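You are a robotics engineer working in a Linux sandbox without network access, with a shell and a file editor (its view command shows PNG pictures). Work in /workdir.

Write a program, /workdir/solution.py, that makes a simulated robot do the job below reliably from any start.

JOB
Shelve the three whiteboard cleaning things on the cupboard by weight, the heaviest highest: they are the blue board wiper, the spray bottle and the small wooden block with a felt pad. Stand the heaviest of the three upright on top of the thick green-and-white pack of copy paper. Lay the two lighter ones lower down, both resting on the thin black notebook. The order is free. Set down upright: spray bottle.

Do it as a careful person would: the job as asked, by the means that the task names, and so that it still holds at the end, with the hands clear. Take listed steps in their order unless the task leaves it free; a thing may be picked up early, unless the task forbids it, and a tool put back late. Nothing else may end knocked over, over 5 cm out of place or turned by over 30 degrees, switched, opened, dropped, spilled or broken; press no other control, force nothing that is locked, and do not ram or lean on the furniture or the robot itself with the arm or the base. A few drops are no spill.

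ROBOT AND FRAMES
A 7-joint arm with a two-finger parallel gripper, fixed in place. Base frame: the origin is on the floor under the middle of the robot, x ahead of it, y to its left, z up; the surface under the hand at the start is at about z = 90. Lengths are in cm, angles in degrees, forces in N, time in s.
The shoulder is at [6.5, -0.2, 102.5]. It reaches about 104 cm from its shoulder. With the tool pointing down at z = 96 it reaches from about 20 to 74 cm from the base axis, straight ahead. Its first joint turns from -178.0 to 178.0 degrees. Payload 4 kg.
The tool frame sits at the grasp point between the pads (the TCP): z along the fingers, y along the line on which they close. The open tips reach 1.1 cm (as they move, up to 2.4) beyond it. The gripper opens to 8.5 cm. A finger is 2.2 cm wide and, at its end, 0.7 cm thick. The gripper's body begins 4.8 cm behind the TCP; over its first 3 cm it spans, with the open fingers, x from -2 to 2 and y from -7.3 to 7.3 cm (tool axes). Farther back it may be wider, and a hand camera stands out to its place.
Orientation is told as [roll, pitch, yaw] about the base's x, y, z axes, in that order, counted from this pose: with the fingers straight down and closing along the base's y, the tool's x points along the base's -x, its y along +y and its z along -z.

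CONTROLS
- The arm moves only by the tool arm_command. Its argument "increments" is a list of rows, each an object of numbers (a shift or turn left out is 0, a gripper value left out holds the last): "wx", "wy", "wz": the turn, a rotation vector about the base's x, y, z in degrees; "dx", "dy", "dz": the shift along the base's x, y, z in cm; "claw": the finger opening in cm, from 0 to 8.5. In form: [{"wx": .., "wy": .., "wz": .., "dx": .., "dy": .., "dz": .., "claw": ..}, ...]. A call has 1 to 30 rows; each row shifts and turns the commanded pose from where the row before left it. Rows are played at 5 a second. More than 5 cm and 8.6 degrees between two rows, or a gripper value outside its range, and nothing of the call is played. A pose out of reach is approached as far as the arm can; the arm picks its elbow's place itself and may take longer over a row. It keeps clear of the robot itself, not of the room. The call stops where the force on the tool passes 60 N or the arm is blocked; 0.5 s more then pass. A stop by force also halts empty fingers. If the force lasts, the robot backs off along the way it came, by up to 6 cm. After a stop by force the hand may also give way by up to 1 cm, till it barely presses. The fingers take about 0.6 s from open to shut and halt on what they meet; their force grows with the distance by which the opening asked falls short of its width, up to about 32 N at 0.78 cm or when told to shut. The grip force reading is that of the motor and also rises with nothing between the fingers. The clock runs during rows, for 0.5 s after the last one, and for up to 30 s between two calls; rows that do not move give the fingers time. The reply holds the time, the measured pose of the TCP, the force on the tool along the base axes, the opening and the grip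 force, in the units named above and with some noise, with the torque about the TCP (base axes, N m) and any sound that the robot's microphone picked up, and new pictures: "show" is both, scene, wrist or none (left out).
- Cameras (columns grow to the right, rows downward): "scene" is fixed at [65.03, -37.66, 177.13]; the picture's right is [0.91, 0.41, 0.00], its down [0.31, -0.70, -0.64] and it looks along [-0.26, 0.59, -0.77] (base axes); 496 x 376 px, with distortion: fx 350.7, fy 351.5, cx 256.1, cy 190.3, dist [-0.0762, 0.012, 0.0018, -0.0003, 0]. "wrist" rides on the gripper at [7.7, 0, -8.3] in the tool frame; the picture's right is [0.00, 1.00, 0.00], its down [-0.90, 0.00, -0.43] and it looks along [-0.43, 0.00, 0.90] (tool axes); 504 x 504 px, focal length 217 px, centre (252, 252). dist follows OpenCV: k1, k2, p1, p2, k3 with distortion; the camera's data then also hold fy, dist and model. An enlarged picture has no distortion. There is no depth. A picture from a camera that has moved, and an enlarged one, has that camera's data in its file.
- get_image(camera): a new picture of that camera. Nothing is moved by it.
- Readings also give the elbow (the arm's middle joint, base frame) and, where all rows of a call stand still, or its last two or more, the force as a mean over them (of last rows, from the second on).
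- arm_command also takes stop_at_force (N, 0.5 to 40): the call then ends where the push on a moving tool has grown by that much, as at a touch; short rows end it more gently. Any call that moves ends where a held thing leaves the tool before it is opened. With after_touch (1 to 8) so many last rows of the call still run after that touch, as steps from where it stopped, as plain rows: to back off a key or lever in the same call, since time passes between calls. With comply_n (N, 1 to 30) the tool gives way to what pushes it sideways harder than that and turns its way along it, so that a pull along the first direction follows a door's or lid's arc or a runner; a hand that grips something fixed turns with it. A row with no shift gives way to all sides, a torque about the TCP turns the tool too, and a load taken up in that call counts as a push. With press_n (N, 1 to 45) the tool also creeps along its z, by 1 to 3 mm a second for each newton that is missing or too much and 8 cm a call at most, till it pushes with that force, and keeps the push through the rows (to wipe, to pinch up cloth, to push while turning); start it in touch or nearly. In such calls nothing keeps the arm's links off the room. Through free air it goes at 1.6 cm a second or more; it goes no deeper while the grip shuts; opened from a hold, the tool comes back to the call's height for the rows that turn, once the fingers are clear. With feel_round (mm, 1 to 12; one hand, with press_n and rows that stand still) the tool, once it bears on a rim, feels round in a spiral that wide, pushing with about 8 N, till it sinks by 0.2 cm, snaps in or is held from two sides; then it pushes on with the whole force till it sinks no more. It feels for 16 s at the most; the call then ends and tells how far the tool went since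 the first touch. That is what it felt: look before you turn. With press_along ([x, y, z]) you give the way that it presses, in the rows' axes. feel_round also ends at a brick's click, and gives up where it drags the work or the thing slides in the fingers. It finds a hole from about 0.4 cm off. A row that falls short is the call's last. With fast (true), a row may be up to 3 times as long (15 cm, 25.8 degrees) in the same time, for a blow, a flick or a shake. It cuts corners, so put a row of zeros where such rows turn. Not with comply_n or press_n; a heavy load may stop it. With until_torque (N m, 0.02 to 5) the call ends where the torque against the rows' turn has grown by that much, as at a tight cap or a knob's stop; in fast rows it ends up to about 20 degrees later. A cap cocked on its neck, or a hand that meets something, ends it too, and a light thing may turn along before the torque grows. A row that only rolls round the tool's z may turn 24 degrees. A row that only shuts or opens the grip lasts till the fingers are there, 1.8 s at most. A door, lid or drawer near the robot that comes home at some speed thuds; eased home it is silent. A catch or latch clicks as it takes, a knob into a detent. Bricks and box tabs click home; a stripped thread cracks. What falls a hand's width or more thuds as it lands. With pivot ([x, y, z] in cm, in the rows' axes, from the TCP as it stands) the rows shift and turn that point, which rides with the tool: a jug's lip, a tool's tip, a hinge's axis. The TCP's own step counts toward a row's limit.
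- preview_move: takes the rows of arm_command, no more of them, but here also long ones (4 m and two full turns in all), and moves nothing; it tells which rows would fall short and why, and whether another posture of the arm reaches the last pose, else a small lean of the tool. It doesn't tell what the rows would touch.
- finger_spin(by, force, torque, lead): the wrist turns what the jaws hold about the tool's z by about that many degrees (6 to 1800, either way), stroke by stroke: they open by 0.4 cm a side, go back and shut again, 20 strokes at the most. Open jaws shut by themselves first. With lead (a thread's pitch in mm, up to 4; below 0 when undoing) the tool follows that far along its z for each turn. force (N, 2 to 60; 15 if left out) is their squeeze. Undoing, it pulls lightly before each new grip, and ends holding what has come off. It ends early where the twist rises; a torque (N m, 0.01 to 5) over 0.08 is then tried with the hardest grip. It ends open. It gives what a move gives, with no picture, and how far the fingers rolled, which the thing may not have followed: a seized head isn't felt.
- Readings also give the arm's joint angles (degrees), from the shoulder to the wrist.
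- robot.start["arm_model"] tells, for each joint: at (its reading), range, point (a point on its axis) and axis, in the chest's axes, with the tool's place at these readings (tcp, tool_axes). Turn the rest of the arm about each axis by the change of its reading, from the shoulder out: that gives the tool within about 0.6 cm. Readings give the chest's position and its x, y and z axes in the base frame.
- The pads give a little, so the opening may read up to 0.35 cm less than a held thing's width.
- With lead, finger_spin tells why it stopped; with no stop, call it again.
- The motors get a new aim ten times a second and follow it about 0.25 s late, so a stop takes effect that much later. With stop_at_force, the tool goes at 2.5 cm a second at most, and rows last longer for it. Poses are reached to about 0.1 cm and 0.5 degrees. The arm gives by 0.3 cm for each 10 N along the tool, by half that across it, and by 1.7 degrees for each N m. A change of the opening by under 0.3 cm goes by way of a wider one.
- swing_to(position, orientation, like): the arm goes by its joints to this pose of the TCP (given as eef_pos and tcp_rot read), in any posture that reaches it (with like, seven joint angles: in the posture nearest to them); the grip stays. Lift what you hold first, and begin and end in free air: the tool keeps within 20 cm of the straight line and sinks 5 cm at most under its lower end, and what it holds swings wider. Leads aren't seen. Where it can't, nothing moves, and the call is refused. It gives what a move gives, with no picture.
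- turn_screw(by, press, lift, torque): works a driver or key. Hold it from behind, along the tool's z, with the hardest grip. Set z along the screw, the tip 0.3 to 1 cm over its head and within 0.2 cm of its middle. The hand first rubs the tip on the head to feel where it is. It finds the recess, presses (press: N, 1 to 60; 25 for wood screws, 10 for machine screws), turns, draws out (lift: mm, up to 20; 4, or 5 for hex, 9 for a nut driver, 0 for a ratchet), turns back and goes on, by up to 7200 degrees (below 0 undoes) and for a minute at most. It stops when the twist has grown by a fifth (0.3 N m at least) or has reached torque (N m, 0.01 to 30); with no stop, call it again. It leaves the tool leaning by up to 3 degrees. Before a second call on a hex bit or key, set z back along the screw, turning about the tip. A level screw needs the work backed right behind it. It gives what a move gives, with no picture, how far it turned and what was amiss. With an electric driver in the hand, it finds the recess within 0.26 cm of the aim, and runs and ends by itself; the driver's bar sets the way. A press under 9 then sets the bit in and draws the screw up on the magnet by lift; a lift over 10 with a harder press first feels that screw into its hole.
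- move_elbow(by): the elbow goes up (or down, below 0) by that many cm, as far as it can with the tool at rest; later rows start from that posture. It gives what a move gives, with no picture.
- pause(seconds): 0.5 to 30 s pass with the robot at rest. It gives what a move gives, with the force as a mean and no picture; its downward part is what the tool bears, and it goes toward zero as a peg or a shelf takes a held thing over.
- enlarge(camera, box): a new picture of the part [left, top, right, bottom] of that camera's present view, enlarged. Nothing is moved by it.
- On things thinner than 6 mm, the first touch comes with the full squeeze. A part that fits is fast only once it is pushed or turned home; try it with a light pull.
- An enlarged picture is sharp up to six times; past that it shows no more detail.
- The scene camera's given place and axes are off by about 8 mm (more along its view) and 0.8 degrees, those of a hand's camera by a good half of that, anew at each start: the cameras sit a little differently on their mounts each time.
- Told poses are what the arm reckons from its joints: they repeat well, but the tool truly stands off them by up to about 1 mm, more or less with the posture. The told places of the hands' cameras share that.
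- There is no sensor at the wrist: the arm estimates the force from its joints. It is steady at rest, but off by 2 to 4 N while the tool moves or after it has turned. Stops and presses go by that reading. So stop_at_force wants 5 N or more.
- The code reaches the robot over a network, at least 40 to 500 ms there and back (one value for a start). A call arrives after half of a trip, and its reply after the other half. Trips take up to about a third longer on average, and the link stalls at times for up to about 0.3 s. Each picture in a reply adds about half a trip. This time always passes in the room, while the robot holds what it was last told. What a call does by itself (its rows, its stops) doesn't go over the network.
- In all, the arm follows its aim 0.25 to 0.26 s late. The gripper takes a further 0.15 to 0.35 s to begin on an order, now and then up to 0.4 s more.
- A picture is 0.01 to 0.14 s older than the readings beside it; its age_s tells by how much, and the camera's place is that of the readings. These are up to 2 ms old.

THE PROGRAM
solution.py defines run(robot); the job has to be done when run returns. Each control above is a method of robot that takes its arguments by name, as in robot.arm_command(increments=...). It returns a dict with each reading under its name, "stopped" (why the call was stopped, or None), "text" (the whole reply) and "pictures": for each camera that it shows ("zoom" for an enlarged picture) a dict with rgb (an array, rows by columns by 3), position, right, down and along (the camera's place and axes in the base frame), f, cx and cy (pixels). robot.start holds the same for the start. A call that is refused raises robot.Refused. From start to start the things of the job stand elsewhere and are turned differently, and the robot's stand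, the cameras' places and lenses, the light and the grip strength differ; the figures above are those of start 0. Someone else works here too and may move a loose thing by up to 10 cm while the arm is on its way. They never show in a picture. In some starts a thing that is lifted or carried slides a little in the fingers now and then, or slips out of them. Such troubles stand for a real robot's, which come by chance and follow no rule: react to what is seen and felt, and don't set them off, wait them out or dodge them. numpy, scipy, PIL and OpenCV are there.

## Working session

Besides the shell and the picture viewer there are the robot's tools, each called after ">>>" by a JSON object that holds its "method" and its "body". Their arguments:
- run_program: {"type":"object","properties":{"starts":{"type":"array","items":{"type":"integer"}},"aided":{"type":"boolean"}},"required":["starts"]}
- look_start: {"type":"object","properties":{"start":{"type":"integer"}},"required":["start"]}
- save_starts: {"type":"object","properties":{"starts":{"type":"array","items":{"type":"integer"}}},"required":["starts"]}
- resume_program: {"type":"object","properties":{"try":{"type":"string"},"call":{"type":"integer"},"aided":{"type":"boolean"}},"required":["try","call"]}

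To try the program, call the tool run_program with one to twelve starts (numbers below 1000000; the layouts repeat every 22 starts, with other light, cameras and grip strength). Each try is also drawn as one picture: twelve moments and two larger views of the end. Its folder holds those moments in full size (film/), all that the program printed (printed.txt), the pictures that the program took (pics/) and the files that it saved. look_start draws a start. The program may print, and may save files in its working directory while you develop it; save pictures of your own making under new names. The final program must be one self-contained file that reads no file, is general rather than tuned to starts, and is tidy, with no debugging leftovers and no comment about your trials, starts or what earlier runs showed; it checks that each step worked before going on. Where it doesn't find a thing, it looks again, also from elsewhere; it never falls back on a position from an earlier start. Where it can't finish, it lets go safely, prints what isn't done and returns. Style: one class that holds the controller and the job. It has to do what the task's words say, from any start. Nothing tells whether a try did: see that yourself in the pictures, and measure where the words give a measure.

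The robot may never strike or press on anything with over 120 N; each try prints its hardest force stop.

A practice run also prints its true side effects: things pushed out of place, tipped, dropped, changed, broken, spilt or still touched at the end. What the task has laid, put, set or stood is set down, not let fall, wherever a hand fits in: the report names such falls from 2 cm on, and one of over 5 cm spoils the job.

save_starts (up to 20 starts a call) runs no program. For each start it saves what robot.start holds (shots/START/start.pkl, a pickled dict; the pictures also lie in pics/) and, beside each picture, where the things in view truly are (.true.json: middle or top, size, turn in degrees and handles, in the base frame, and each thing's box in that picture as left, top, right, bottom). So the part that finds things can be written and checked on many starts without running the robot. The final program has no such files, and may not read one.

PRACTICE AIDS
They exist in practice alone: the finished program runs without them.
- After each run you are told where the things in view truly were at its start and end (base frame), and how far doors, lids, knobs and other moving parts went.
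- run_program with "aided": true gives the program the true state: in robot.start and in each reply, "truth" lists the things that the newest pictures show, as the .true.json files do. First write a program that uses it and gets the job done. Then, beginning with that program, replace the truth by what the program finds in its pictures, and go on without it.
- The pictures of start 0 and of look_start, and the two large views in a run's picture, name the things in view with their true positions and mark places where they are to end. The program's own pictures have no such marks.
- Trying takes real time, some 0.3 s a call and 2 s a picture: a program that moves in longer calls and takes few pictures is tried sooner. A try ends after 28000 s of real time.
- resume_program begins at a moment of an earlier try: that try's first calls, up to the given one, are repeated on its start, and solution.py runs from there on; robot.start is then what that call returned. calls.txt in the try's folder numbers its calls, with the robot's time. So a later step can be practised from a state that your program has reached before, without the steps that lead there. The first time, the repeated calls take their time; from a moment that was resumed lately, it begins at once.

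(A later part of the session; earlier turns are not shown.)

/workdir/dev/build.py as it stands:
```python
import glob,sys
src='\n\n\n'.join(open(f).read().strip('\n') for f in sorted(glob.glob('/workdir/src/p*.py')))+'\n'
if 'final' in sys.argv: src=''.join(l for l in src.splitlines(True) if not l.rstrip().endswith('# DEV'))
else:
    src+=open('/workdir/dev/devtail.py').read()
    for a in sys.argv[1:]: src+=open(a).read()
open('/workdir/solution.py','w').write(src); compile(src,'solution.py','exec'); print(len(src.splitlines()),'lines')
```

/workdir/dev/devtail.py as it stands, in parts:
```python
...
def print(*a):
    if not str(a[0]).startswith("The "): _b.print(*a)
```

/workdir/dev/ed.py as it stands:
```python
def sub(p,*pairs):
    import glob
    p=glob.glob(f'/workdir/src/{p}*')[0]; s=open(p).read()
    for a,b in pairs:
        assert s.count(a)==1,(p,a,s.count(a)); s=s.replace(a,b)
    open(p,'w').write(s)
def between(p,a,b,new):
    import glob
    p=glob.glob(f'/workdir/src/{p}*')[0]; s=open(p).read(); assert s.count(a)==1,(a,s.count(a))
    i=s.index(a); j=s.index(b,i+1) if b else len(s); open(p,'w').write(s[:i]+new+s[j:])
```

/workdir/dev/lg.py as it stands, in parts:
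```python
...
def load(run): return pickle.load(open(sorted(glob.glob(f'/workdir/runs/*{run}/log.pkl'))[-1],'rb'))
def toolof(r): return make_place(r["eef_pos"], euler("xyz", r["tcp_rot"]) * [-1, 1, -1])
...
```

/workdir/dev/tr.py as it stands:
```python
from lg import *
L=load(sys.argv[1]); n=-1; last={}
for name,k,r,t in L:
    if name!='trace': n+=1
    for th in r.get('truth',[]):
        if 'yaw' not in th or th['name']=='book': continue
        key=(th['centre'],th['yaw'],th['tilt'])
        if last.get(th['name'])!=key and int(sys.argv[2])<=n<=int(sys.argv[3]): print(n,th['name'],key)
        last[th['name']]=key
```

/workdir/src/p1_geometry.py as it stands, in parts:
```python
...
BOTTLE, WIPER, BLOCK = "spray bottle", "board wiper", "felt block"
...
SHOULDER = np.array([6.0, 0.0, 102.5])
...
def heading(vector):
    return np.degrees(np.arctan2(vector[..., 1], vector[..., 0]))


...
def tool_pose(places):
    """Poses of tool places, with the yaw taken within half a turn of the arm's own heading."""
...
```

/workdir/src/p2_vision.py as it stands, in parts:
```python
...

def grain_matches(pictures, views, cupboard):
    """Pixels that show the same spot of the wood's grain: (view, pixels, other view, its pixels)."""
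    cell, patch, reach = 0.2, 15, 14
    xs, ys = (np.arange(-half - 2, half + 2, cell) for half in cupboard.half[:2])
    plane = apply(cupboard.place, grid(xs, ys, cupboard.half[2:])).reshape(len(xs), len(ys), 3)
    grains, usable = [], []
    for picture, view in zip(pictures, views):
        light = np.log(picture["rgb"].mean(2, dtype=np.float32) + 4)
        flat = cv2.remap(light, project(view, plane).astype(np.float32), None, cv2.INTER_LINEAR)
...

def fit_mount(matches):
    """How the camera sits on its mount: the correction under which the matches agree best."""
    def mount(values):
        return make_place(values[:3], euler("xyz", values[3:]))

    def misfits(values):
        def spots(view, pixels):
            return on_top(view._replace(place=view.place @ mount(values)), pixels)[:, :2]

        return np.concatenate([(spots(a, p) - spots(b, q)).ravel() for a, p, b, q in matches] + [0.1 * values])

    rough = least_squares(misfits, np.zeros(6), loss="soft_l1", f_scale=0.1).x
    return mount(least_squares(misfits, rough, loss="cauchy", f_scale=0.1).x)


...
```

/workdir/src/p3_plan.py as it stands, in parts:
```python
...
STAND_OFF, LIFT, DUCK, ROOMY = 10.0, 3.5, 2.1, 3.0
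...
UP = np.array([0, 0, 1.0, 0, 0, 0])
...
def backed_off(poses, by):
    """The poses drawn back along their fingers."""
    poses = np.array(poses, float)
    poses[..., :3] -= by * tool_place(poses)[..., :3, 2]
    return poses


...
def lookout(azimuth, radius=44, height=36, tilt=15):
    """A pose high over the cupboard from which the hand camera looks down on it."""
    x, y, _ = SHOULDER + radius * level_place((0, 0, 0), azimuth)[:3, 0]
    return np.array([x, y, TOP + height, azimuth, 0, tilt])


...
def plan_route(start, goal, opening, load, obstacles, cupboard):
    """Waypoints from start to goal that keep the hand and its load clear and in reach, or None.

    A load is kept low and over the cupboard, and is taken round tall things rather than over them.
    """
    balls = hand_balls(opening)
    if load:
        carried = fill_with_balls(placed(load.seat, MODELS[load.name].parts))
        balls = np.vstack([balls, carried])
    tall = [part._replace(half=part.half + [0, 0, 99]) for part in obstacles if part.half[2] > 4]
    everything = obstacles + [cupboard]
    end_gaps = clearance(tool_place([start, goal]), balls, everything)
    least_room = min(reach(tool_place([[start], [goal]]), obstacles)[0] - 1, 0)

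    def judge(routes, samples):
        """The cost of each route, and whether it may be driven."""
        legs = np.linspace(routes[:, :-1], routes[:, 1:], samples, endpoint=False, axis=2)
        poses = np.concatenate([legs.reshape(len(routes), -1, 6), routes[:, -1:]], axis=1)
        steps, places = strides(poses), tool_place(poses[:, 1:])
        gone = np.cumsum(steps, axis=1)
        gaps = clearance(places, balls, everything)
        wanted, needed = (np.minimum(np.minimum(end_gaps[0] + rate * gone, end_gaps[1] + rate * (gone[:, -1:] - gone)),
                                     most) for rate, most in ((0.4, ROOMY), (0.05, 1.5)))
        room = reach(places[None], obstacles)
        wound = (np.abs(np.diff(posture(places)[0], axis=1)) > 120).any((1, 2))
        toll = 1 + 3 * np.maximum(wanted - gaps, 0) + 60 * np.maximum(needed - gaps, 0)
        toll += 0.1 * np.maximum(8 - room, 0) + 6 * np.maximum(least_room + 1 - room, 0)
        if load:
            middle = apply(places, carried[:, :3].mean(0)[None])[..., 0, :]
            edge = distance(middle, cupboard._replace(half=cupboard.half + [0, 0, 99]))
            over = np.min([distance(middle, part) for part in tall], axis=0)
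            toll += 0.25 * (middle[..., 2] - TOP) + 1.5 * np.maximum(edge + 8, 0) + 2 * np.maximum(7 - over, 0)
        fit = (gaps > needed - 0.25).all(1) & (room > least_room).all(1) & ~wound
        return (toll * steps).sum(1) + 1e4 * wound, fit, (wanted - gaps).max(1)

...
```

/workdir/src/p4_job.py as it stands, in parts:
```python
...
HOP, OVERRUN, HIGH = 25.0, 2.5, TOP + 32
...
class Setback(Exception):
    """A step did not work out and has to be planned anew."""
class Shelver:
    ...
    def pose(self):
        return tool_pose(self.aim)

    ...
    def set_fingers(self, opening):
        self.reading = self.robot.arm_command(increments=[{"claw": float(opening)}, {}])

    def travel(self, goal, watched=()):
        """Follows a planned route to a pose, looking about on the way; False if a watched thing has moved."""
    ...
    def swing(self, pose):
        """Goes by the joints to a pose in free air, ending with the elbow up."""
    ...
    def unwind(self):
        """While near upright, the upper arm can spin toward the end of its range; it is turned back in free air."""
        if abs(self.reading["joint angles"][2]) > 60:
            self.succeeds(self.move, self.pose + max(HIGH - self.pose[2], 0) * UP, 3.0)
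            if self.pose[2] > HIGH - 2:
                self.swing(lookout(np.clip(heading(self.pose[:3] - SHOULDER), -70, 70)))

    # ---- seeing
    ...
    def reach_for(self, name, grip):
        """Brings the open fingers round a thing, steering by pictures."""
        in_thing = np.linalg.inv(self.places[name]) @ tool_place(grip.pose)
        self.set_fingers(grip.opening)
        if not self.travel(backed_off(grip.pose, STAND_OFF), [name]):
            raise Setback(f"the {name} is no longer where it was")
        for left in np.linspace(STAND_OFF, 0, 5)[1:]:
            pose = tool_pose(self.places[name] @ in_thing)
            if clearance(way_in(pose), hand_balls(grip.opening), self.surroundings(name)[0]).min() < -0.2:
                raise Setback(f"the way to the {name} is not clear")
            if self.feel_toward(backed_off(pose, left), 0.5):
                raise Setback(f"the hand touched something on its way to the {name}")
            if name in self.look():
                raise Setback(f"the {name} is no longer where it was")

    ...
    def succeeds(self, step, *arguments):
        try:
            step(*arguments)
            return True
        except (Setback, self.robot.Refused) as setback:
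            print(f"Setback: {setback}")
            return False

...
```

View /workdir/my/viz.png

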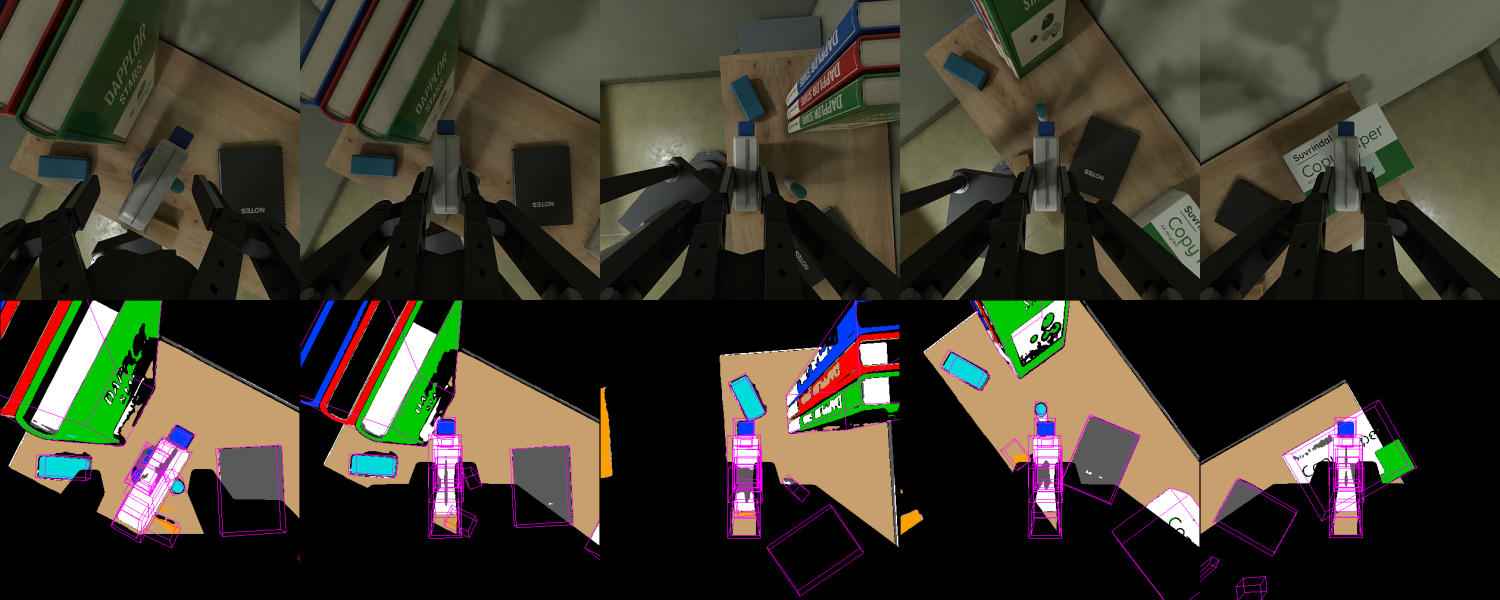

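```bash
cd /workdir/dev; cat > e5.py <<'E'
from ed import *
sub('p3',('''most) for rate, most in ((0.4, ROOMY), (0.05, 1.5)))''','''most) for rate, most in ((0.4, ROOMY), (0.05, 2.6 if load else 1.5)))'''),
('''    A load is kept low and over the cupboard, and is taken round tall things rather than over them.
''','''    A load is kept low and over the cupboard, and is taken round tall things rather than over them.
    It is given more room than the bare hand, as it may slide down in the fingers.
'''))
sub('p4',('''        self.set_fingers(grip.opening)
        if not self.travel(backed_off(grip.pose, STAND_OFF), [name]):
            raise Setback(f"the {name} is no longer where it was")
''','''        self.set_fingers(min(grip.opening, self.opening))
        if not self.travel(backed_off(grip.pose, STAND_OFF), [name]):
            raise Setback(f"the {name} is no longer where it was")
        self.set_fingers(grip.opening)
'''))
import re,glob
p=glob.glob('/workdir/src/p2*')[0]; s=open(p).read(); i=s.index('def grain_matches'); j=s.index('def fit_mount')
open(p,'w').write(s[:i]+re.sub(r'\breach\b','slack',s[i:j])+s[j:])
E
python3 e5.py; python3 lint.py; python3 build.py
```

```text
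unused run
1420 lines
```

>>> {"method": "run_program", "body": {"starts": [110], "aided": true}}

```text
start 110: the program ran to its end; ended at 309 s after 174 calls; force stops 0; side effects: none; picture: runs/023_start110/film.png
truly, at the start (base frame, cm): alcohol spray bottle middle [23.2, 49.9, 101.2], turned -138.0 degrees; ream of paper middle [68.8, 12.4, 92.6], turned -44.0 degrees; felt cleaning block middle [20.7, 33.4, 91.2], turned 139.0 degrees; notebook middle [44.6, 35.3, 90.6], turned 166.0 degrees; board wiper middle [3.5, 54.2, 91.3], turned 158.0 degrees; glue stick middle [26.4, 44.8, 94.8], turned 45.0 degrees; alcohol spray bottle trigger middle [25.5, 51.9, 108.0], turned to -0.0 degrees (shut 0.0, open 20.0)
truly, at the end (base frame, cm): alcohol spray bottle middle [70.0, 12.3, 106.4], turned -179.0 degrees; ream of paper middle [68.8, 12.4, 92.6], turned -44.0 degrees; felt cleaning block middle [42.2, 29.9, 92.5], turned 165.0 degrees; notebook middle [44.6, 35.3, 90.6], turned 166.0 degrees; board wiper middle [45.5, 40.2, 92.6], turned 165.0 degrees; book middle [22.4, 61.4, 101.7], turned -45.0 degrees; glue stick middle [26.4, 44.8, 94.8], turned 45.0 degrees; book middle [19.8, 64.1, 101.7], turned -45.0 degrees; book middle [17.2, 66.7, 101.7], turned -45.0 degrees
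truly, parts that move: alcohol spray bottle trigger turns from 0 (shut) to 20 (open) degrees: -0 at the start, -0 to -0 on the way, -0 at the end
Setback: the board wiper is no longer where it was
Setback: the arm fell short of its aim
Setback: the felt block slipped out of the fingers
Setback: the felt block slipped out of the fingers
```

```bash
cd /workdir/dev; python3 audit.py 023; python3 lg.py 023_start110 44 112 | grep -v get_i | cut -c1-120 | grep -v " G "; cat jt.py
```

```text
023_start110 inset [5.7, 1.6, 2.3] tilt [0, 0, 0] ['h35'] err 0.1/1 0.2/-0 0.2/-1 0.3/1 0.3/-1 | near  | finds 54boar 56boar 112felt 139felt cpu 59
44 swing   t88 [ 49.    9.2 126.   12.3   0.   14.8] w 6.36 fz -1.6 
   grip board wiper [  3.8  54.3  92.4 -22.    0.   -0. ] [8.5 5.2 6.3]
45 arm_c 2 claw t90 [ 49.    9.2 126.   12.2   0.   14.8] w 6.36 fz -1.3 
46 arm_c 10  t93 [ 33.9  24.2 118.1   0.8  -0.1  10.1] w 6.36 fz -1.2 
48 arm_c 10  t96 [ 18.8  39.3 110.2 -10.8   0.    5.1] w 6.36 fz 0.2 
50 arm_c 10  t99 [  3.8  54.4 102.3 -22.4  -0.2   0.3] w 6.36 fz 0.7 
52 arm_c 2 claw t101 [  3.8  54.3 102.3 -22.3  -0.1   0.3] w 8.52 fz 0.3 
   find board wiper (array([ 4.97, 51.45, 90.  ]), np.float64(1.0), array([-0.23,  0.55,  0.32]))
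55 arm_c 11  t106 [  3.5  54.3 109.8 -22.9  -0.1   0.3] w 8.52 fz -0.9 
   find board wiper (array([ 5.9 , 49.82, 90.  ]), np.float64(1.0), array([ 0.  ,  0.22, -0.33]))
   grip board wiper [  5.9  49.8  92.4 155.7   0.   -0. ] [8.5 5.2 6.3]
57 arm_c 2 claw t109 [  3.5  54.3 109.8 -22.9  -0.1   0.3] w 8.52 fz -0.3 
58 arm_c 18  t113 [  4.7  52.  106.   66.3   0.1   0.1] w 8.52 fz -0.4 
60 arm_c 18  t118 [  5.9  49.8 102.3 155.4  -0.    0.2] w 8.52 fz -0.3 
62 arm_c 2 claw t119 [  5.9  49.8 102.3 155.3   0.    0.2] w 8.52 fz -0.6 
71 arm_c 2 claw t129 [  6.1  49.7  92.2 155.4  -0.    0.2] w 5.2 fz -2.0 
72 arm_c 7  t131 [  6.1  49.7  95.7 155.4  -0.    0.2] w 5.2 fz -1.1 
   release board wiper [ 45.6  40.3  93.7 165.5   0.   -0. ] [ 7.2  5.2 -0.4]
74 arm_c 21  t137 [ 20.2  38.8 102.1 156.4  -0.2   0.2] w 5.2 fz 0.2 
76 arm_c 21  t142 [ 34.6  27.9 108.5 157.8  -0.2   0.2] w 5.2 fz -0.3 
78 arm_c 22  t147 [ 45.7  40.3  97.1 165.1  -0.2   0.2] w 5.2 fz -0.9 
82 arm_c 2 claw t154 [ 45.7  40.2  94.1 165.1  -0.2   0.2] w 7.2 fz -0.9 
83 arm_c 11  t157 [ 45.7  40.2 104.1 165.1  -0.2   0.3] w 7.2 fz 0.2 
85 arm_c 10  t162 [ 45.6  40.  118.3 165.1  -1.7  -0.5] w 7.2 fz -1.6 
   grip felt block [ 20.9  33.6  92.5 139.3   0.   -0. ] [8.5 4.7 6.3]
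86 arm_c 2 claw t165 [ 45.6  40.  118.3 165.   -1.7  -0.5] w 7.2 fz -1.5 
87 arm_c 7  t167 [ 33.2  36.7 110.4 152.2  -0.9  -0.3] w 7.2 fz -0.4 
89 arm_c 7  t170 [ 20.9  33.4 102.5 139.2   0.   -0.3] w 7.2 fz -1.0 
91 arm_c 2 claw t172 [ 20.9  33.5 102.5 139.2   0.   -0.2] w 8.48 fz 0.0 
100 arm_c 2 claw t182 [ 20.9  33.4  92.4 137.7   0.   -0.2] w 4.68 fz 0.8 
101 arm_c 7  t185 [ 21.   33.4  95.9 137.7   0.   -0.2] w 0.0 fz -0.6 stopped in row 7: the held thing left the tool; th
102 arm_c 11  t188 [ 21.   33.4 105.9 137.7  -0.1  -0.2] w 0.0 fz -0.2 
104 arm_c 10  t191 [ 22.8  38.8 116.9 102.5  -0.1  12.1] w 0.0 fz -1.3 
106 arm_c 10  t194 [ 24.7  44.2 128.   67.3  -0.1  23.8] w 0.0 fz -0.6 
108 arm_c 2 claw t197 [ 24.7  44.2 128.   67.2  -0.2  23.8] w 8.52 fz 0.4 
109 arm_c 9  t200 [ 42.5  31.1 128.   40.4   0.   23.9] w 8.52 fz -1.1 
111 arm_c 10  t203 [ 53.   10.3 128.   12.5   0.   23.7] w 8.52 fz -0.5 
   find felt block (array([20.99, 33.32, 90.  ]), np.float64(1.0), array([0.09, 0.22, 0.95]))
   grip felt block [ 21.   33.3  92.5 -29.1   0.   -0. ] [8.5 4.7 6.3]
from lg import *
L=load(sys.argv[1]); n=-1
for name,k,r,t in L:
    if name=='trace': continue
    n+=1
    if int(sys.argv[2])<=n<=int(sys.argv[3]) and 'eef_pos' in r: print(n,tool_pose(toolof(r)).round(0),r['joint angles'],'model',posture(toolof(r))[0].round(0),r['elbow'],(r.get('stopped') or '')[:50])
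```

```bash
cd /workdir/dev; python3 jt.py 023_start110 22 45 | cut -c1-175 | awk 'NR%2==1'; python3 jt.py 023_start110 72 89 | cut -c1-175
```

```text
23 [ 23.  49. 111.  58.   0.  35.] [23.4, 16.4, -69.7, 96.5, 42.1, 52.1, -49.2] model [ 78.   6.   0.  98.  17.  44. -29.] [16.69, 3.61, 143.0] 
26 [ 27.  55. 116.  35.   0.  35.] [50.3, 27.1, -52.7, 71.4, 53.5, 76.4, -67.6] model [ 81.  19.   0.  73.  27.  64. -53.] [18.59, 13.91, 140.21] 
30 [ 57.  36. 116.  72.  -0.  35.] [-10.6, 44.5, -82.5, 62.7, 35.6, 70.8, 17.7] model [ 22.  25.   0.  64. -28.  69.  55.] [34.41, -6.39, 132.92] 
34 [ 59.  11. 126.  26.  -0.  35.] [-42.0, 25.3, -83.9, 65.5, 30.4, 74.6, -5.2] model [  5.   9.   0.  67. -12.  71.  22.] [18.2, -12.5, 140.8] 
38 [ 69.  12. 117.   1.  -0.  35.] [-15.6, 31.3, -59.0, 64.8, 47.3, 68.7, -37.7] model [ 15.  22.   0.  66.  10.  59. -17.] [26.4, -6.6, 138.7] stopped in row 14: the force on
40 [ 69.  12. 117.   1.  -0.  35.] [-15.7, 31.3, -58.8, 65.0, 47.2, 68.3, -37.6] model [ 15.  22.   0.  66.  10.  58. -17.] [26.41, -6.6, 138.72] 
43 [ 63.  12. 126.   1.  -0.  35.] [-17.1, 23.7, -60.9, 59.2, 40.8, 78.2, -33.1] model [ 17.  15.   0.  61.  10.  71. -16.] [21.4, -5.7, 141.2] 
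45 [ 49.   9. 126.  12.   0.  15.] [11.2, 9.6, -0.9, 58.0, 0.1, 97.6, 0.2] model [12. 10.  0. 58. -0. 98.  0.] [13.0, 0.8, 143.99] 
72 [  6.  50.  96. 155.  -0.   0.] [56.4, 44.5, -63.8, 82.3, 40.0, 77.7, 33.5] model [90. 30.  0. 84. -0. 67. 66.] [22.9, 23.72, 132.9] 
74 [ 20.  39. 102. 156.  -0.   0.] [23.5, 35.1, -77.0, 91.2, 34.5, 81.3, 52.9] model [70. 16.  0. 93. -0. 71. 87.] [28.1, 8.5, 137.31] 
76 [ 35.  28. 108. 158.  -0.   0.] [-4.9, 34.8, -86.9, 84.2, 34.6, 92.8, 78.5] model [ 44.  12.   0.  86.  -0.  82. 114.] [29.31, -3.1, 137.39] 
78 [ 46.  40.  97. 165.  -0.   0.] [17.8, 55.0, -71.5, 64.2, 50.8, 90.7, 88.7] model [ 45.  38.   0.  66.  -0.  76. 120.] [38.8, 9.49, 127.11] 
80 [ 46.  40.  94. 165.  -0.   0.] [17.1, 56.5, -70.2, 67.6, 51.5, 86.8, 87.4] model [ 45.  39.   0.  69.  -0.  71. 120.] [39.5, 9.31, 126.2] stopped in row 15: the force on t
81 [ 46.  40.  94. 165.  -0.   0.] [17.1, 56.4, -70.0, 67.7, 51.4, 86.7, 87.4] model [ 45.  39.   0.  69.  -0.  71. 120.] [39.5, 9.31, 126.2] stopped in row 3: the force on th
82 [ 46.  40.  94. 165.  -0.   0.] [17.1, 56.4, -70.0, 67.7, 51.4, 86.7, 87.4] model [ 45.  39.   0.  69.  -0.  71. 120.] [39.5, 9.31, 126.2] 
83 [ 46.  40. 104. 165.  -0.   0.] [20.8, 50.7, -70.3, 54.2, 47.3, 99.0, 93.5] model [ 45.  37.   0.  56.  -0.  88. 120.] [36.4, 10.59, 129.62] 
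85 [ 46.  40. 118. 165.  -2.  -1.] [47.5, 41.3, 13.1, 19.9, -10.4, 117.5, 122.4] model [ 45.  42.   0.  19.  -0. 117. 120.] [25.19, 20.22, 133.99] 
86 [ 46.  40. 118. 165.  -2.  -1.] [47.5, 41.3, 13.1, 19.9, -10.3, 117.5, 122.4] model [ 45.  41.   0.  20.  -0. 117. 120.] [25.19, 20.22, 133.99] 
87 [ 33.  37. 110. 152.  -1.  -0.] [62.0, 19.1, 13.1, 72.8, -4.1, 87.6, 102.6] model [54. 19.  0. 73.  0. 87. 99.] [12.99, 12.01, 142.19] 
89 [ 21.  33. 102. 139.   0.  -0.] [73.3, 9.4, 8.7, 100.2, -1.2, 70.4, 74.8] model [ 66.  10.   0. 100.   0.  70.  73.] [8.51, 6.5, 143.99] 
```

```bash
cd /workdir/dev; cat > e6.py <<'E'
from ed import *
sub('p4',('''            self.succeeds(self.move, self.pose + max(HIGH - self.pose[2], 0) * UP, 3.0)
            if self.pose[2] > HIGH - 2:
                self.swing(lookout(np.clip(heading(self.pose[:3] - SHOULDER), -70, 70)))
''','''            high = lookout(np.clip(heading(self.pose[:3] - SHOULDER), -70, 70))
            if not self.succeeds(self.travel, high):
                self.succeeds(self.move, self.pose + max(HIGH - self.pose[2], 0) * UP, 3.0)
            if self.pose[2] > HIGH - 2:
                self.swing(high)
'''))
E
python3 e6.py; python3 lint.py; python3 build.py
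```

```text
unused run
1422 lines
```

>>> {"method": "run_program", "body": {"starts": [225,226,227,228,229,230,232,233,234,235,236,237], "aided": true}}

```text
start 225: the program ran to its end; ended at 226 s after 105 calls; force stops 0; side effects: none; picture: runs/024_start225/film.png
truly, at the start (base frame, cm): alcohol spray bottle middle [22.7, 51.3, 101.2], turned -142.0 degrees; ream of paper middle [66.1, 7.6, 92.6], turned -145.0 degrees; felt cleaning block middle [15.8, 30.5, 91.2], turned -69.0 degrees; notebook middle [44.8, 32.2, 90.6], turned 55.0 degrees; board wiper middle [7.0, 47.3, 91.3], turned 98.0 degrees; alcohol spray bottle trigger middle [25.2, 53.2, 108.0], turned to -0.0 degrees (shut 0.0, open 20.0); glue stick middle [22.8, 41.2, 94.8], turned 45.0 degrees; book middle [18.9, 57.9, 101.7], turned -45.0 degrees; book middle [16.3, 60.5, 101.7], turned -45.0 degrees; book middle [13.7, 63.1, 101.7], turned -45.0 degrees
truly, at the end (base frame, cm): alcohol spray bottle middle [67.3, 8.3, 106.4], turned -175.0 degrees; ream of paper middle [66.1, 7.6, 92.6], turned -145.0 degrees; felt cleaning block middle [49.4, 28.3, 92.5], turned -126.0 degrees; notebook middle [44.8, 32.2, 90.6], turned 55.0 degrees; board wiper middle [40.8, 35.7, 92.6], turned 55.0 degrees; book middle [18.9, 57.9, 101.7], turned -45.0 degrees; book middle [16.3, 60.5, 101.7], turned -45.0 degrees; book middle [13.7, 63.1, 101.7], turned -45.0 degrees; glue stick middle [22.8, 41.2, 94.8], turned 45.0 degrees
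truly, parts that move: alcohol spray bottle trigger turns from 0 (shut) to 20 (open) degrees: -0 at the start, -0 to -0 on the way, -0 at the end

start 226: the program ran to its end; ended at 393 s after 193 calls; force stops 0; side effects: cleaning block tipped; picture: runs/024_start226/film.png
truly, at the start (base frame, cm): alcohol spray bottle middle [55.5, 21.7, 101.2], turned 0.0 degrees; ream of paper middle [42.6, -36.6, 92.6], turned -13.0 degrees; felt cleaning block middle [39.7, 23.3, 91.2], turned 35.0 degrees; notebook middle [40.7, -5.7, 90.6], turned 36.0 degrees; board wiper middle [36.8, 36.1, 91.3], turned 28.0 degrees; glue stick middle [45.3, 13.0, 94.8], turned 0.0 degrees; alcohol spray bottle trigger middle [52.4, 21.7, 108.0], turned to -0.0 degrees (shut 0.0, open 20.0); book middle [54.3, 27.6, 101.7], turned -90.0 degrees
truly, at the end (base frame, cm): alcohol spray bottle middle [40.7, -36.2, 106.4], turned -85.0 degrees; ream of paper middle [42.6, -36.6, 92.6], turned -13.0 degrees; felt cleaning block middle [37.4, -0.5, 92.5], turned 36.0 degrees; notebook middle [40.7, -5.7, 90.6], turned 36.0 degrees; board wiper middle [43.8, -9.6, 92.6], turned 34.0 degrees
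truly, parts that move: alcohol spray bottle trigger turns from 0 (shut) to 20 (open) degrees: -0 at the start, -0 to -0 on the way, -0 at the end
Setback: the spray bottle slipped out of the fingers
Setback: the felt block slipped out of the fingers

start 227: the program ran to its end; ended at 251 s after 139 calls; force stops 0; side effects: none; picture: runs/024_start227/film.png
truly, at the start (base frame, cm): alcohol spray bottle middle [30.9, 59.4, 101.2], turned -13.0 degrees; ream of paper middle [64.9, 14.7, 92.6], turned 36.0 degrees; felt cleaning block middle [15.8, 39.7, 91.2], turned -157.0 degrees; notebook middle [46.3, 37.5, 90.6], turned -63.0 degrees; board wiper middle [11.9, 49.4, 91.3], turned -159.0 degrees; glue stick middle [22.9, 48.3, 94.8], turned 45.0 degrees; alcohol spray bottle trigger middle [27.9, 60.0, 108.0], turned to -0.0 degrees (shut 0.0, open 20.0); book middle [18.9, 65.0, 101.7], turned -45.0 degrees; book middle [16.3, 67.6, 101.7], turned -45.0 degrees; book middle [13.7, 70.2, 101.7], turned -45.0 degrees
truly, at the end (base frame, cm): alcohol spray bottle middle [64.1, 14.5, 106.4], turned -25.0 degrees; ream of paper middle [64.9, 14.7, 92.6], turned 36.0 degrees; felt cleaning block middle [49.3, 40.9, 92.5], turned -153.0 degrees; notebook middle [46.3, 37.5, 90.6], turned -63.0 degrees; board wiper middle [41.9, 35.0, 92.6], turned 118.0 degrees; glue stick middle [22.9, 48.3, 94.8], turned 45.0 degrees; book middle [18.9, 65.0, 101.7], turned -45.0 degrees; book middle [16.3, 67.6, 101.7], turned -45.0 degrees; book middle [13.7, 70.2, 101.7], turned -45.0 degrees
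truly, parts that move: alcohol spray bottle trigger turns from 0 (shut) to 20 (open) degrees: -0 at the start, -0 to -0 on the way, -0 at the end
Setback: the board wiper slipped out of the fingers
Setback: the board wiper is no longer where it was

start 228: the program ran to its end; ended at 193 s after 105 calls; force stops 0; side effects: none; picture: runs/024_start228/film.png
truly, at the start (base frame, cm): alcohol spray bottle middle [36.0, 50.8, 101.2], turned -158.0 degrees; ream of paper middle [63.9, 9.4, 92.6], turned 126.0 degrees; felt cleaning block middle [27.5, 33.3, 91.2], turned -139.0 degrees; notebook middle [47.7, 40.5, 90.6], turned -34.0 degrees; board wiper middle [14.6, 50.4, 91.3], turned 149.0 degrees; book middle [23.3, 60.5, 101.7], turned -45.0 degrees; book middle [20.7, 63.1, 101.7], turned -45.0 degrees; book middle [26.0, 57.9, 101.7], turned -45.0 degrees; glue stick middle [29.9, 41.2, 94.8], turned 45.0 degrees; alcohol spray bottle trigger middle [38.8, 52.0, 108.0], turned to -0.0 degrees (shut 0.0, open 20.0)
truly, at the end (base frame, cm): alcohol spray bottle middle [65.2, 9.1, 106.4], turned -174.0 degrees; ream of paper middle [63.9, 9.4, 92.6], turned 126.0 degrees; felt cleaning block middle [44.9, 34.7, 92.5], turned 145.0 degrees; notebook middle [47.7, 40.5, 90.6], turned -34.0 degrees; board wiper middle [50.4, 44.3, 92.6], turned 144.0 degrees; alcohol spray bottle trigger middle [68.2, 9.5, 113.2], turned to -0.0 degrees (shut 0.0, open 20.0)
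truly, parts that move: alcohol spray bottle trigger turns from 0 (shut) to 20 (open) degrees: -0 at the start, -0 to -0 on the way, -0 at the end

start 229: the program ran to its end; ended at 285 s after 159 calls; force stops 0; side effects: none; picture: runs/024_start229/film.png
truly, at the start (base frame, cm): alcohol spray bottle middle [46.4, 58.3, 101.2], turned -147.0 degrees; ream of paper middle [62.4, 15.2, 92.6], turned 121.0 degrees; felt cleaning block middle [22.7, 41.1, 91.2], turned 42.0 degrees; notebook middle [38.7, 34.6, 90.6], turned 141.0 degrees; board wiper middle [27.7, 62.9, 91.3], turned 60.0 degrees; glue stick middle [22.9, 48.3, 94.8], turned 45.0 degrees; book middle [18.9, 65.0, 101.7], turned -45.0 degrees; book middle [16.3, 67.6, 101.7], turned -45.0 degrees; book middle [13.7, 70.2, 101.7], turned -45.0 degrees
truly, at the end (base frame, cm): alcohol spray bottle middle [63.6, 14.7, 106.4], turned 166.0 degrees; ream of paper middle [62.4, 15.2, 92.6], turned 121.0 degrees; felt cleaning block middle [38.6, 40.4, 92.5], turned 51.0 degrees; notebook middle [38.7, 34.6, 90.6], turned 141.0 degrees; board wiper middle [35.5, 30.7, 92.6], turned -38.0 degrees; alcohol spray bottle trigger middle [66.6, 13.9, 113.2], turned to -0.0 degrees (shut 0.0, open 20.0)
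truly, parts that move: alcohol spray bottle trigger turns from 0 (shut) to 20 (open) degrees: -0 at the start, -0 to -0 on the way, -0 at the end
Setback: the board wiper is no longer where it was
Setback: the felt block slipped out of the fingers
Setback: the felt block slipped out of the fingers

start 230: the program ran to its end; ended at 209 s after 113 calls; force stops 0; side effects: none; picture: runs/024_start230/film.png
truly, at the start (base frame, cm): alcohol spray bottle middle [53.6, 57.4, 101.2], turned 7.0 degrees; ream of paper middle [74.7, 16.1, 92.6], turned -124.0 degrees; felt cleaning block middle [23.3, 36.6, 91.2], turned 129.0 degrees; notebook middle [51.1, 29.0, 90.6], turned 135.0 degrees; board wiper middle [29.5, 52.1, 91.3], turned 45.0 degrees; glue stick middle [33.5, 44.8, 94.8], turned 45.0 degrees; alcohol spray bottle trigger middle [50.6, 57.0, 108.0], turned to -0.0 degrees (shut 0.0, open 20.0); book middle [29.5, 61.4, 101.7], turned -45.0 degrees; book middle [26.9, 64.1, 101.7], turned -45.0 degrees
truly, at the end (base frame, cm): alcohol spray bottle middle [74.1, 16.0, 106.4], turned -19.0 degrees; ream of paper middle [74.7, 16.1, 92.6], turned -124.0 degrees; felt cleaning block middle [54.3, 34.4, 92.5], turned 136.0 degrees; notebook middle [51.1, 29.0, 90.6], turned 135.0 degrees; board wiper middle [47.2, 25.6, 92.6], turned -45.0 degrees; book middle [29.5, 61.4, 101.7], turned -45.0 degrees; glue stick middle [33.5, 44.8, 94.8], turned 45.0 degrees; book middle [26.9, 64.1, 101.7], turned -45.0 degrees; book middle [24.3, 66.7, 101.7], turned -45.0 degrees
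truly, parts that move: alcohol spray bottle trigger turns from 0 (shut) to 20 (open) degrees: -0 at the start, -0 to -0 on the way, -0 at the end
Setback: the felt block is no longer where it was

start 232: the program ran to its end; ended at 212 s after 103 calls; force stops 0; side effects: none; picture: runs/024_start232/film.png
truly, at the start (base frame, cm): alcohol spray bottle middle [54.7, 37.2, 101.2], turned -112.0 degrees; ream of paper middle [66.3, 5.3, 92.6], turned 62.0 degrees; felt cleaning block middle [20.9, 38.5, 91.2], turned 72.0 degrees; notebook middle [42.9, 19.6, 90.6], turned -35.0 degrees; board wiper middle [32.4, 52.9, 91.3], turned -123.0 degrees; alcohol spray bottle trigger middle [55.9, 40.0, 108.0], turned to -0.0 degrees (shut 0.0, open 20.0); glue stick middle [29.9, 41.2, 94.8], turned 45.0 degrees
truly, at the end (base frame, cm): alcohol spray bottle middle [67.2, 4.8, 106.4], turned -178.0 degrees; ream of paper middle [66.3, 5.3, 92.6], turned 62.0 degrees; felt cleaning block middle [43.6, 23.8, 92.5], turned 51.0 degrees; notebook middle [42.9, 19.7, 90.6], turned -35.0 degrees; board wiper middle [40.3, 15.4, 92.6], turned 145.0 degrees; book middle [26.0, 57.9, 101.7], turned -45.0 degrees; book middle [23.3, 60.5, 101.7], turned -45.0 degrees; glue stick middle [29.9, 41.2, 94.8], turned 45.0 degrees; book middle [20.7, 63.1, 101.7], turned -45.0 degrees
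truly, parts that move: alcohol spray bottle trigger turns from 0 (shut) to 20 (open) degrees: -0 at the start, -0 to -0 on the way, -0 at the end

start 233: the program ran to its end; ended at 360 s after 190 calls; force stops 0; side effects: none; picture: runs/024_start233/film.png
truly, at the start (base frame, cm): alcohol spray bottle middle [67.3, 14.5, 101.2], turned -5.0 degrees; ream of paper middle [41.6, -36.5, 92.6], turned 159.0 degrees; felt cleaning block middle [35.3, 20.9, 91.2], turned -15.0 degrees; notebook middle [60.8, -7.4, 90.6], turned 97.0 degrees; board wiper middle [33.2, 35.3, 91.3], turned 45.0 degrees; book middle [54.3, 27.6, 101.7], turned -90.0 degrees; book middle [54.3, 31.3, 101.7], turned -90.0 degrees; book middle [54.3, 35.0, 101.7], turned -90.0 degrees; glue stick middle [45.3, 13.0, 94.8], turned 0.0 degrees; alcohol spray bottle trigger middle [64.2, 14.7, 108.0], turned to -0.0 degrees (shut 0.0, open 20.0)
truly, at the end (base frame, cm): alcohol spray bottle middle [41.8, -35.9, 106.4], turned -66.0 degrees; ream of paper middle [41.6, -36.5, 92.6], turned 159.0 degrees; felt cleaning block middle [64.4, -5.4, 92.5], turned -38.0 degrees; notebook middle [60.8, -7.4, 90.6], turned 97.0 degrees; board wiper middle [55.8, -7.6, 92.6], turned -84.0 degrees; book middle [54.3, 27.6, 101.7], turned -90.0 degrees; book middle [54.3, 31.3, 101.7], turned -90.0 degrees; book middle [54.3, 35.0, 101.7], turned -90.0 degrees; glue stick middle [45.3, 13.0, 94.8], turned 0.0 degrees
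truly, parts that move: alcohol spray bottle trigger turns from 0 (shut) to 20 (open) degrees: -0 at the start, -0 to -0 on the way, -0 at the end; left cupboard door slides from 0 (shut) to 335 (open) mm: 0 at the start, 0 to 0 on the way, 0 at the end
Setback: the board wiper slipped out of the fingers
Setback: the board wiper slipped out of the fingers
Setback: the felt block slipped out of the fingers

start 234: the program ran to its end; ended at 194 s after 105 calls; force stops 0; side effects: none; picture: runs/024_start234/film.png
truly, at the start (base frame, cm): alcohol spray bottle middle [33.1, 48.7, 101.2], turned -132.0 degrees; ream of paper middle [68.7, 16.0, 92.6], turned 146.0 degrees; felt cleaning block middle [18.4, 33.9, 91.2], turned 45.0 degrees; notebook middle [43.4, 32.4, 90.6], turned -34.0 degrees; board wiper middle [7.5, 39.2, 91.3], turned 110.0 degrees; glue stick middle [22.8, 41.2, 94.8], turned 45.0 degrees; book middle [18.9, 57.9, 101.7], turned -45.0 degrees; book middle [16.3, 60.5, 101.7], turned -45.0 degrees; book middle [13.7, 63.1, 101.7], turned -45.0 degrees; alcohol spray bottle trigger middle [35.1, 51.0, 108.0], turned to -0.0 degrees (shut 0.0, open 20.0)
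truly, at the end (base frame, cm): alcohol spray bottle middle [69.9, 15.7, 106.4], turned 176.0 degrees; ream of paper middle [68.7, 16.0, 92.6], turned 146.0 degrees; felt cleaning block middle [41.4, 27.5, 92.5], turned -19.0 degrees; notebook middle [43.4, 32.4, 90.6], turned -34.0 degrees; board wiper middle [46.3, 36.6, 92.6], turned 146.0 degrees; alcohol spray bottle trigger middle [73.0, 15.5, 113.2], turned to -0.0 degrees (shut 0.0, open 20.0)
truly, parts that move: alcohol spray bottle trigger turns from 0 (shut) to 20 (open) degrees: -0 at the start, -0 to -0 on the way, -0 at the end

start 235: the program ran to its end; ended at 305 s after 166 calls; force stops 0; side effects: none; picture: runs/024_start235/film.png
truly, at the start (base frame, cm): alcohol spray bottle middle [45.3, 60.5, 101.2], turned -39.0 degrees; ream of paper middle [62.4, 18.1, 92.6], turned -129.0 degrees; felt cleaning block middle [34.5, 52.6, 91.2], turned -87.0 degrees; notebook middle [40.2, 32.1, 90.6], turned 149.0 degrees; board wiper middle [9.6, 53.2, 91.3], turned 134.0 degrees; glue stick middle [26.4, 44.8, 94.8], turned 45.0 degrees; book middle [22.4, 61.4, 101.7], turned -45.0 degrees; book middle [19.8, 64.1, 101.7], turned -45.0 degrees; book middle [17.2, 66.7, 101.7], turned -45.0 degrees
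truly, at the end (base frame, cm): alcohol spray bottle middle [63.4, 19.2, 106.4], turned -129.0 degrees; ream of paper middle [62.4, 18.1, 92.6], turned -129.0 degrees; felt cleaning block middle [39.7, 28.0, 92.5], turned -121.0 degrees; notebook middle [40.2, 32.1, 90.6], turned 149.0 degrees; board wiper middle [43.1, 36.3, 92.6], turned 149.0 degrees; glue stick middle [26.4, 44.8, 94.8], turned 45.0 degrees; book middle [22.4, 61.4, 101.7], turned -45.0 degrees; book middle [19.8, 64.1, 101.7], turned -45.0 degrees; book middle [17.2, 66.7, 101.7], turned -45.0 degrees
truly, parts that move: alcohol spray bottle trigger turns from 0 (shut) to 20 (open) degrees: -0 at the start, -0 to -0 on the way, -0 at the end
Setback: the spray bottle slipped out of the fingers
Setback: the board wiper is no longer where it was

start 236: the program ran to its end; ended at 448 s after 231 calls; force stops 0; side effects: none; picture: runs/024_start236/film.png
truly, at the start (base frame, cm): alcohol spray bottle middle [42.8, 59.6, 101.2], turned -147.0 degrees; ream of paper middle [61.2, 6.8, 92.6], turned -104.0 degrees; felt cleaning block middle [18.4, 41.7, 91.2], turned -34.0 degrees; notebook middle [39.3, 34.4, 90.6], turned 150.0 degrees; board wiper middle [6.4, 53.7, 91.3], turned -88.0 degrees; glue stick middle [26.4, 44.8, 94.8], turned 45.0 degrees; book middle [22.4, 61.4, 101.7], turned -45.0 degrees; book middle [19.8, 64.1, 101.7], turned -45.0 degrees; alcohol spray bottle trigger middle [45.4, 61.3, 108.0], turned to -0.0 degrees (shut 0.0, open 20.0); book middle [17.2, 66.7, 101.7], turned -45.0 degrees
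truly, at the end (base frame, cm): alcohol spray bottle middle [62.0, 7.1, 106.4], turned 166.0 degrees; ream of paper middle [61.2, 6.8, 92.6], turned -104.0 degrees; felt cleaning block middle [43.3, 39.1, 92.5], turned -32.0 degrees; notebook middle [39.3, 34.4, 90.6], turned 150.0 degrees; board wiper middle [36.3, 30.3, 92.6], turned -30.0 degrees; glue stick middle [26.4, 44.8, 94.8], turned 45.0 degrees; book middle [22.4, 61.4, 101.7], turned -45.0 degrees; book middle [19.8, 64.1, 101.7], turned -45.0 degrees; book middle [17.2, 66.7, 101.7], turned -45.0 degrees
truly, parts that move: alcohol spray bottle trigger turns from 0 (shut) to 20 (open) degrees: -0 at the start, -0 to -0 on the way, -0 at the end
Setback: the board wiper is no longer where it was
Setback: the board wiper slipped out of the fingers
Setback: the board wiper slipped out of the fingers
Setback: the felt block slipped out of the fingers
Setback: the felt block slipped out of the fingers

start 237: the program ran to its end; ended at 197 s after 111 calls; force stops 0; side effects: none; picture: runs/024_start237/film.png
truly, at the start (base frame, cm): alcohol spray bottle middle [39.2, 59.6, 101.2], turned -138.0 degrees; ream of paper middle [63.8, 3.8, 92.6], turned -39.0 degrees; felt cleaning block middle [22.8, 37.3, 91.2], turned -113.0 degrees; notebook middle [44.3, 33.6, 90.6], turned 180.0 degrees; board wiper middle [12.2, 43.1, 91.3], turned -60.0 degrees; glue stick middle [29.9, 41.2, 94.8], turned 45.0 degrees; book middle [26.0, 57.9, 101.7], turned -45.0 degrees; book middle [23.3, 60.5, 101.7], turned -45.0 degrees; alcohol spray bottle trigger middle [41.5, 61.6, 108.0], turned to -0.0 degrees (shut 0.0, open 20.0); book middle [20.7, 63.1, 101.7], turned -45.0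 degrees
truly, at the end (base frame, cm): alcohol spray bottle middle [65.2, 3.2, 106.4], turned 171.0 degrees; ream of paper middle [63.8, 3.8, 92.6], turned -39.0 degrees; felt cleaning block middle [42.1, 37.8, 92.5], turned -91.0 degrees; notebook middle [44.3, 33.6, 90.6], turned 180.0 degrees; board wiper middle [43.9, 28.6, 92.6], turned -180.0 degrees; alcohol spray bottle trigger middle [68.2, 2.7, 113.2], turned to -0.0 degrees (shut 0.0, open 20.0)
truly, parts that move: alcohol spray bottle trigger turns from 0 (shut) to 20 (open) degrees: -0 at the start, -0 to -0 on the way, -0 at the end
Setback: the board wiper is no longer where it was
```

```bash
cd /workdir/dev; python3 audit.py 024 | cut -c1-230; python3 tr.py 024_start226 100 200 | grep felt; python3 lg.py 024_start226 146 190 | grep -v get_i | cut -c1-130 | grep -v " G "
cat > slips.py <<'E'
from lg import *
NM={BOTTLE:'alcohol spray bottle',WIPER:'board wiper',BLOCK:'felt cleaning block'}
res={k:[] for k in NM}
for f in sorted(sum([glob.glob(f'/workdir/runs/{a}*/log.pkl') for a in sys.argv[1:]],[])):
    L=pickle.load(open(f,'rb')); pend=None; tilt={}
    for name,k,r,t in L:
        if name=='trace':
            if k[0]=='grip': cur=k[1]
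            if k[0]=='find' and pend and k[1]==cur: res[cur].append((round(pend[0]),round(pend[1]),tilt[NM[cur]])); pend=None
            continue
        for th in r.get('truth',[]): tilt[th['name']]=th.get('tilt')
        if 'left the tool' in (r.get('stopped') or '') and r['grip_width']<1: pend=(r['eef_pos'][2]-90,tool_pose(toolof(r))[5])
for k in res: print(k,sorted(res[k]))
E
python3 slips.py 011 013 014 015 020 022 023 024
```

```text
024_start225 inset [6.0, 1.4, 2.1] tilt [0, 0, 0] ['h25'] err 0.1/-0 0.1/0 0.1/-0 | near book 0.2@21 | finds  cpu 38
024_start226 inset [5.1, 1.7, 2.0] tilt [0, 180, 0] ['n80', 'n-44'] err 0.6/-2 0.1/0 0.1/2 | near book 1.1@66 | finds 10book? 12boar 16book 21boar 49spra 160felt cpu 88
024_start227 inset [5.3, 1.7, 2.7] tilt [0, 0, 0] ['h30'] err 0.1/0 0.1/-0 0.1/-1 0.2/1 | near note -1.3@92 | finds 71boar 74boar cpu 56
024_start228 inset [5.6, 1.8, 1.7] tilt [0, 0, 0] ['h20'] err 0.2/-0 0.3/-0 0.1/-0 | near book 0.5@55 | finds  cpu 41
024_start229 inset [5.7, 1.9, 1.5] tilt [0, 0, 0] ['h35'] err 0.1/0 0.0/0 0.2/-0 0.3/0 0.2/-0 | near wall 0.9@28 pack 0.1@30 | finds 48boar 99felt 124felt cpu 68
024_start230 inset [5.6, 1.6, 2.0] tilt [0, 0, 0] ['h40'] err 0.1/1 0.2/1 0.1/-1 | near glue 1.1@53 book 0.6@53 | finds 78felt cpu 43
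024_start232 inset [5.5, 1.7, 3.0] tilt [0, 0, 0] ['h20'] err 0.1/0 0.2/-0 0.1/1 | near book 0.4@53 | finds  cpu 36
024_start233 inset [5.8, 1.5, 1.8] tilt [0, 0, 0] ['h35'] err 0.3/1 0.4/-1 0.2/0 0.0/0 0.2/1 0.2/1 | near note -0.0@116 | finds 71boar 100boar 149felt cpu 76
024_start234 inset [6.3, 1.9, 2.1] tilt [0, 0, 0] ['h30'] err 0.2/-0 0.2/-0 0.3/0 | near  | finds  cpu 38
024_start235 inset [7.9, 1.7, 3.1] tilt [0, 0, 0] ['n70', 'h45', 'h30'] err 0.1/-3 0.4/-0 0.3/-0 0.1/-0 0.2/-1 | near pack 0.0@81 book 1.0@102 | finds 65spra 103boar cpu 67
024_start236 inset [6.4, 1.5, 2.0] tilt [0, 0, 0] ['h30'] err 0.2/-0 0.1/-0 0.1/-0 0.1/-0 0.1/-0 0.2/0 0.1/1 | near  | finds 50boar 79boar 108boar 167felt 196felt cpu 97
024_start237 inset [6.3, 1.6, 2.7] tilt [0, 0, 0] ['h25'] err 0.2/-0 0.2/-0 0.3/1 | near book 1.0@21 | finds 48boar 50boar cpu 38
148 felt cleaning block ([39.7, 23.3, 91.2], 36.0, 0)
149 felt cleaning block ([39.7, 23.3, 94.8], 36.0, 0)
151 felt cleaning block ([39.9, 11.0, 91.2], 55.0, 180)
176 felt cleaning block ([39.8, 11.0, 94.8], 55.0, 180)
178 felt cleaning block ([37.4, -0.6, 96.0], 36.0, 180)
180 felt cleaning block ([37.4, -0.5, 92.5], 36.0, 180)
148 arm_c 2 claw t303 [38.5 22.5 92.7 36.3  0.  19.8] w 4.72 fz -1.1 
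149 arm_c 7  t305 [38.4 22.4 96.2 36.3  0.  19.8] w 4.72 fz -2.3 
   release felt block [ 39.3   0.4  94.  -54.9   0.   20. ] [ 6.7  4.7 -0.4]
151 arm_c 10  t309 [ 36.7  16.9 102.5  31.5   0.   20.1] w 0.0 fz 0.6 stopped in row 10: the held thing left the tool; the command
152 arm_c 11  t312 [ 33.8  15.1 111.9  31.5   0.   20.1] w 0.0 fz -2.7 
154 arm_c 8  t316 [ 47.3  15.2 126.   20.1   0.   15. ] w 0.0 fz -0.4 
156 arm_c 2 claw t320 [ 47.3  15.2 126.   20.2   0.   15. ] w 8.48 fz -0.5 
157 arm_c 9  t322 [ 49.5  -6.5 126.   -8.3   0.3  15. ] w 8.48 fz -2.2 
159 arm_c 8  t326 [ 42.7 -24.4 126.  -33.6   0.2  14.9] w 8.48 fz -1.1 
   find felt block (array([39.95, 11.09, 92.5 ]), np.float64(-1.0), array([0.05, 0.09, 0.17]))
   grip felt block [40.2 11.5 92.6 55.2  0.  10. ] [8.5 4.7 5.8]
161 arm_c 2 claw t337 [ 42.7 -24.4 126.  -33.6   0.1  14.9] w 8.48 fz -1.4 
162 arm_c 10  t340 [ 41.   -7.2 114.3  11.    0.   12.8] w 8.48 fz -1.3 
164 arm_c 10  t344 [ 39.2  10.  102.5  55.2   0.   10. ] w 8.48 fz -1.0 
166 arm_c 2 claw t346 [ 39.2  10.  102.5  55.1   0.   10. ] w 8.48 fz -0.6 
175 arm_c 2 claw t359 [40.2 11.5 92.7 54.6  0.  10. ] w 4.68 fz 0.9 
176 arm_c 7  t361 [40.1 11.5 96.2 54.6  0.  10. ] w 4.68 fz -1.6 
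   release felt block [37.9 -0.1 93.9 35.5  0.  10. ] [ 6.7  4.7 -0.2]
178 arm_c 13  t365 [37.9 -0.2 97.5 35.4  0.1 10.1] w 4.68 fz -2.1 
182 arm_c 2 claw t373 [37.9 -0.2 94.  35.5  0.  10. ] w 6.68 fz 0.0 
183 arm_c 11  t376 [ 36.5  -1.1 103.8  35.5   0.   10. ] w 6.68 fz 1.4 
185 arm_c 7  t379 [ 44.7   4.5 115.9  24.    0.   17.1] w 6.68 fz -0.1 
187 arm_c 7  t382 [ 52.9  10.2 128.   12.5  -0.1  24. ] w 6.68 fz 2.8 
189 arm_c 2 claw t385 [ 52.9  10.2 128.   12.5  -0.1  24.1] w 8.53 fz 2.6 
190 arm_c 10  t388 [ 52.1 -13.5 128.  -16.3   0.3  23.9] w 8.53 fz 0.9 
spray bottle [(16, 80, 25), (19, 70, 85), (19, 70, 95), (20, 80, 65), (22, -73, 0), (25, 25, 0), (26, -25, 90), (29, 25, 0), (30, 30, 0), (30, 35, 0), (30, 45, 0)]
board wiper [(6, 10, 0), (6, 10, 0), (6, 20, 0), (7, 0, 0), (7, 0, 0), (7, 10, 0), (7, 10, 0), (7, 10, 0), (7, 10, 0), (7, 30, 0), (8, 0, 0), (8, 0, 0), (8, 10, 0), (8, 30, 0), (9, 0, 7), (12, 0, 0), (12, 20, 0), (17, 10, 0)]
felt block [(6, 0, 0), (6, 0, 0), (6, 10, 0), (6, 10, 0), (6, 20, 0), (7, -11, 0), (7, 0, 0), (7, 0, 0), (7, 0, 18), (7, 10, 15), (7, 10, 18), (7, 20, 0), (8, 10, 0), (8, 10, 0), (10, 10, 0), (10, 10, 0), (10, 10, 180), (12, 20, 180), (14, 10, 0)]
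```

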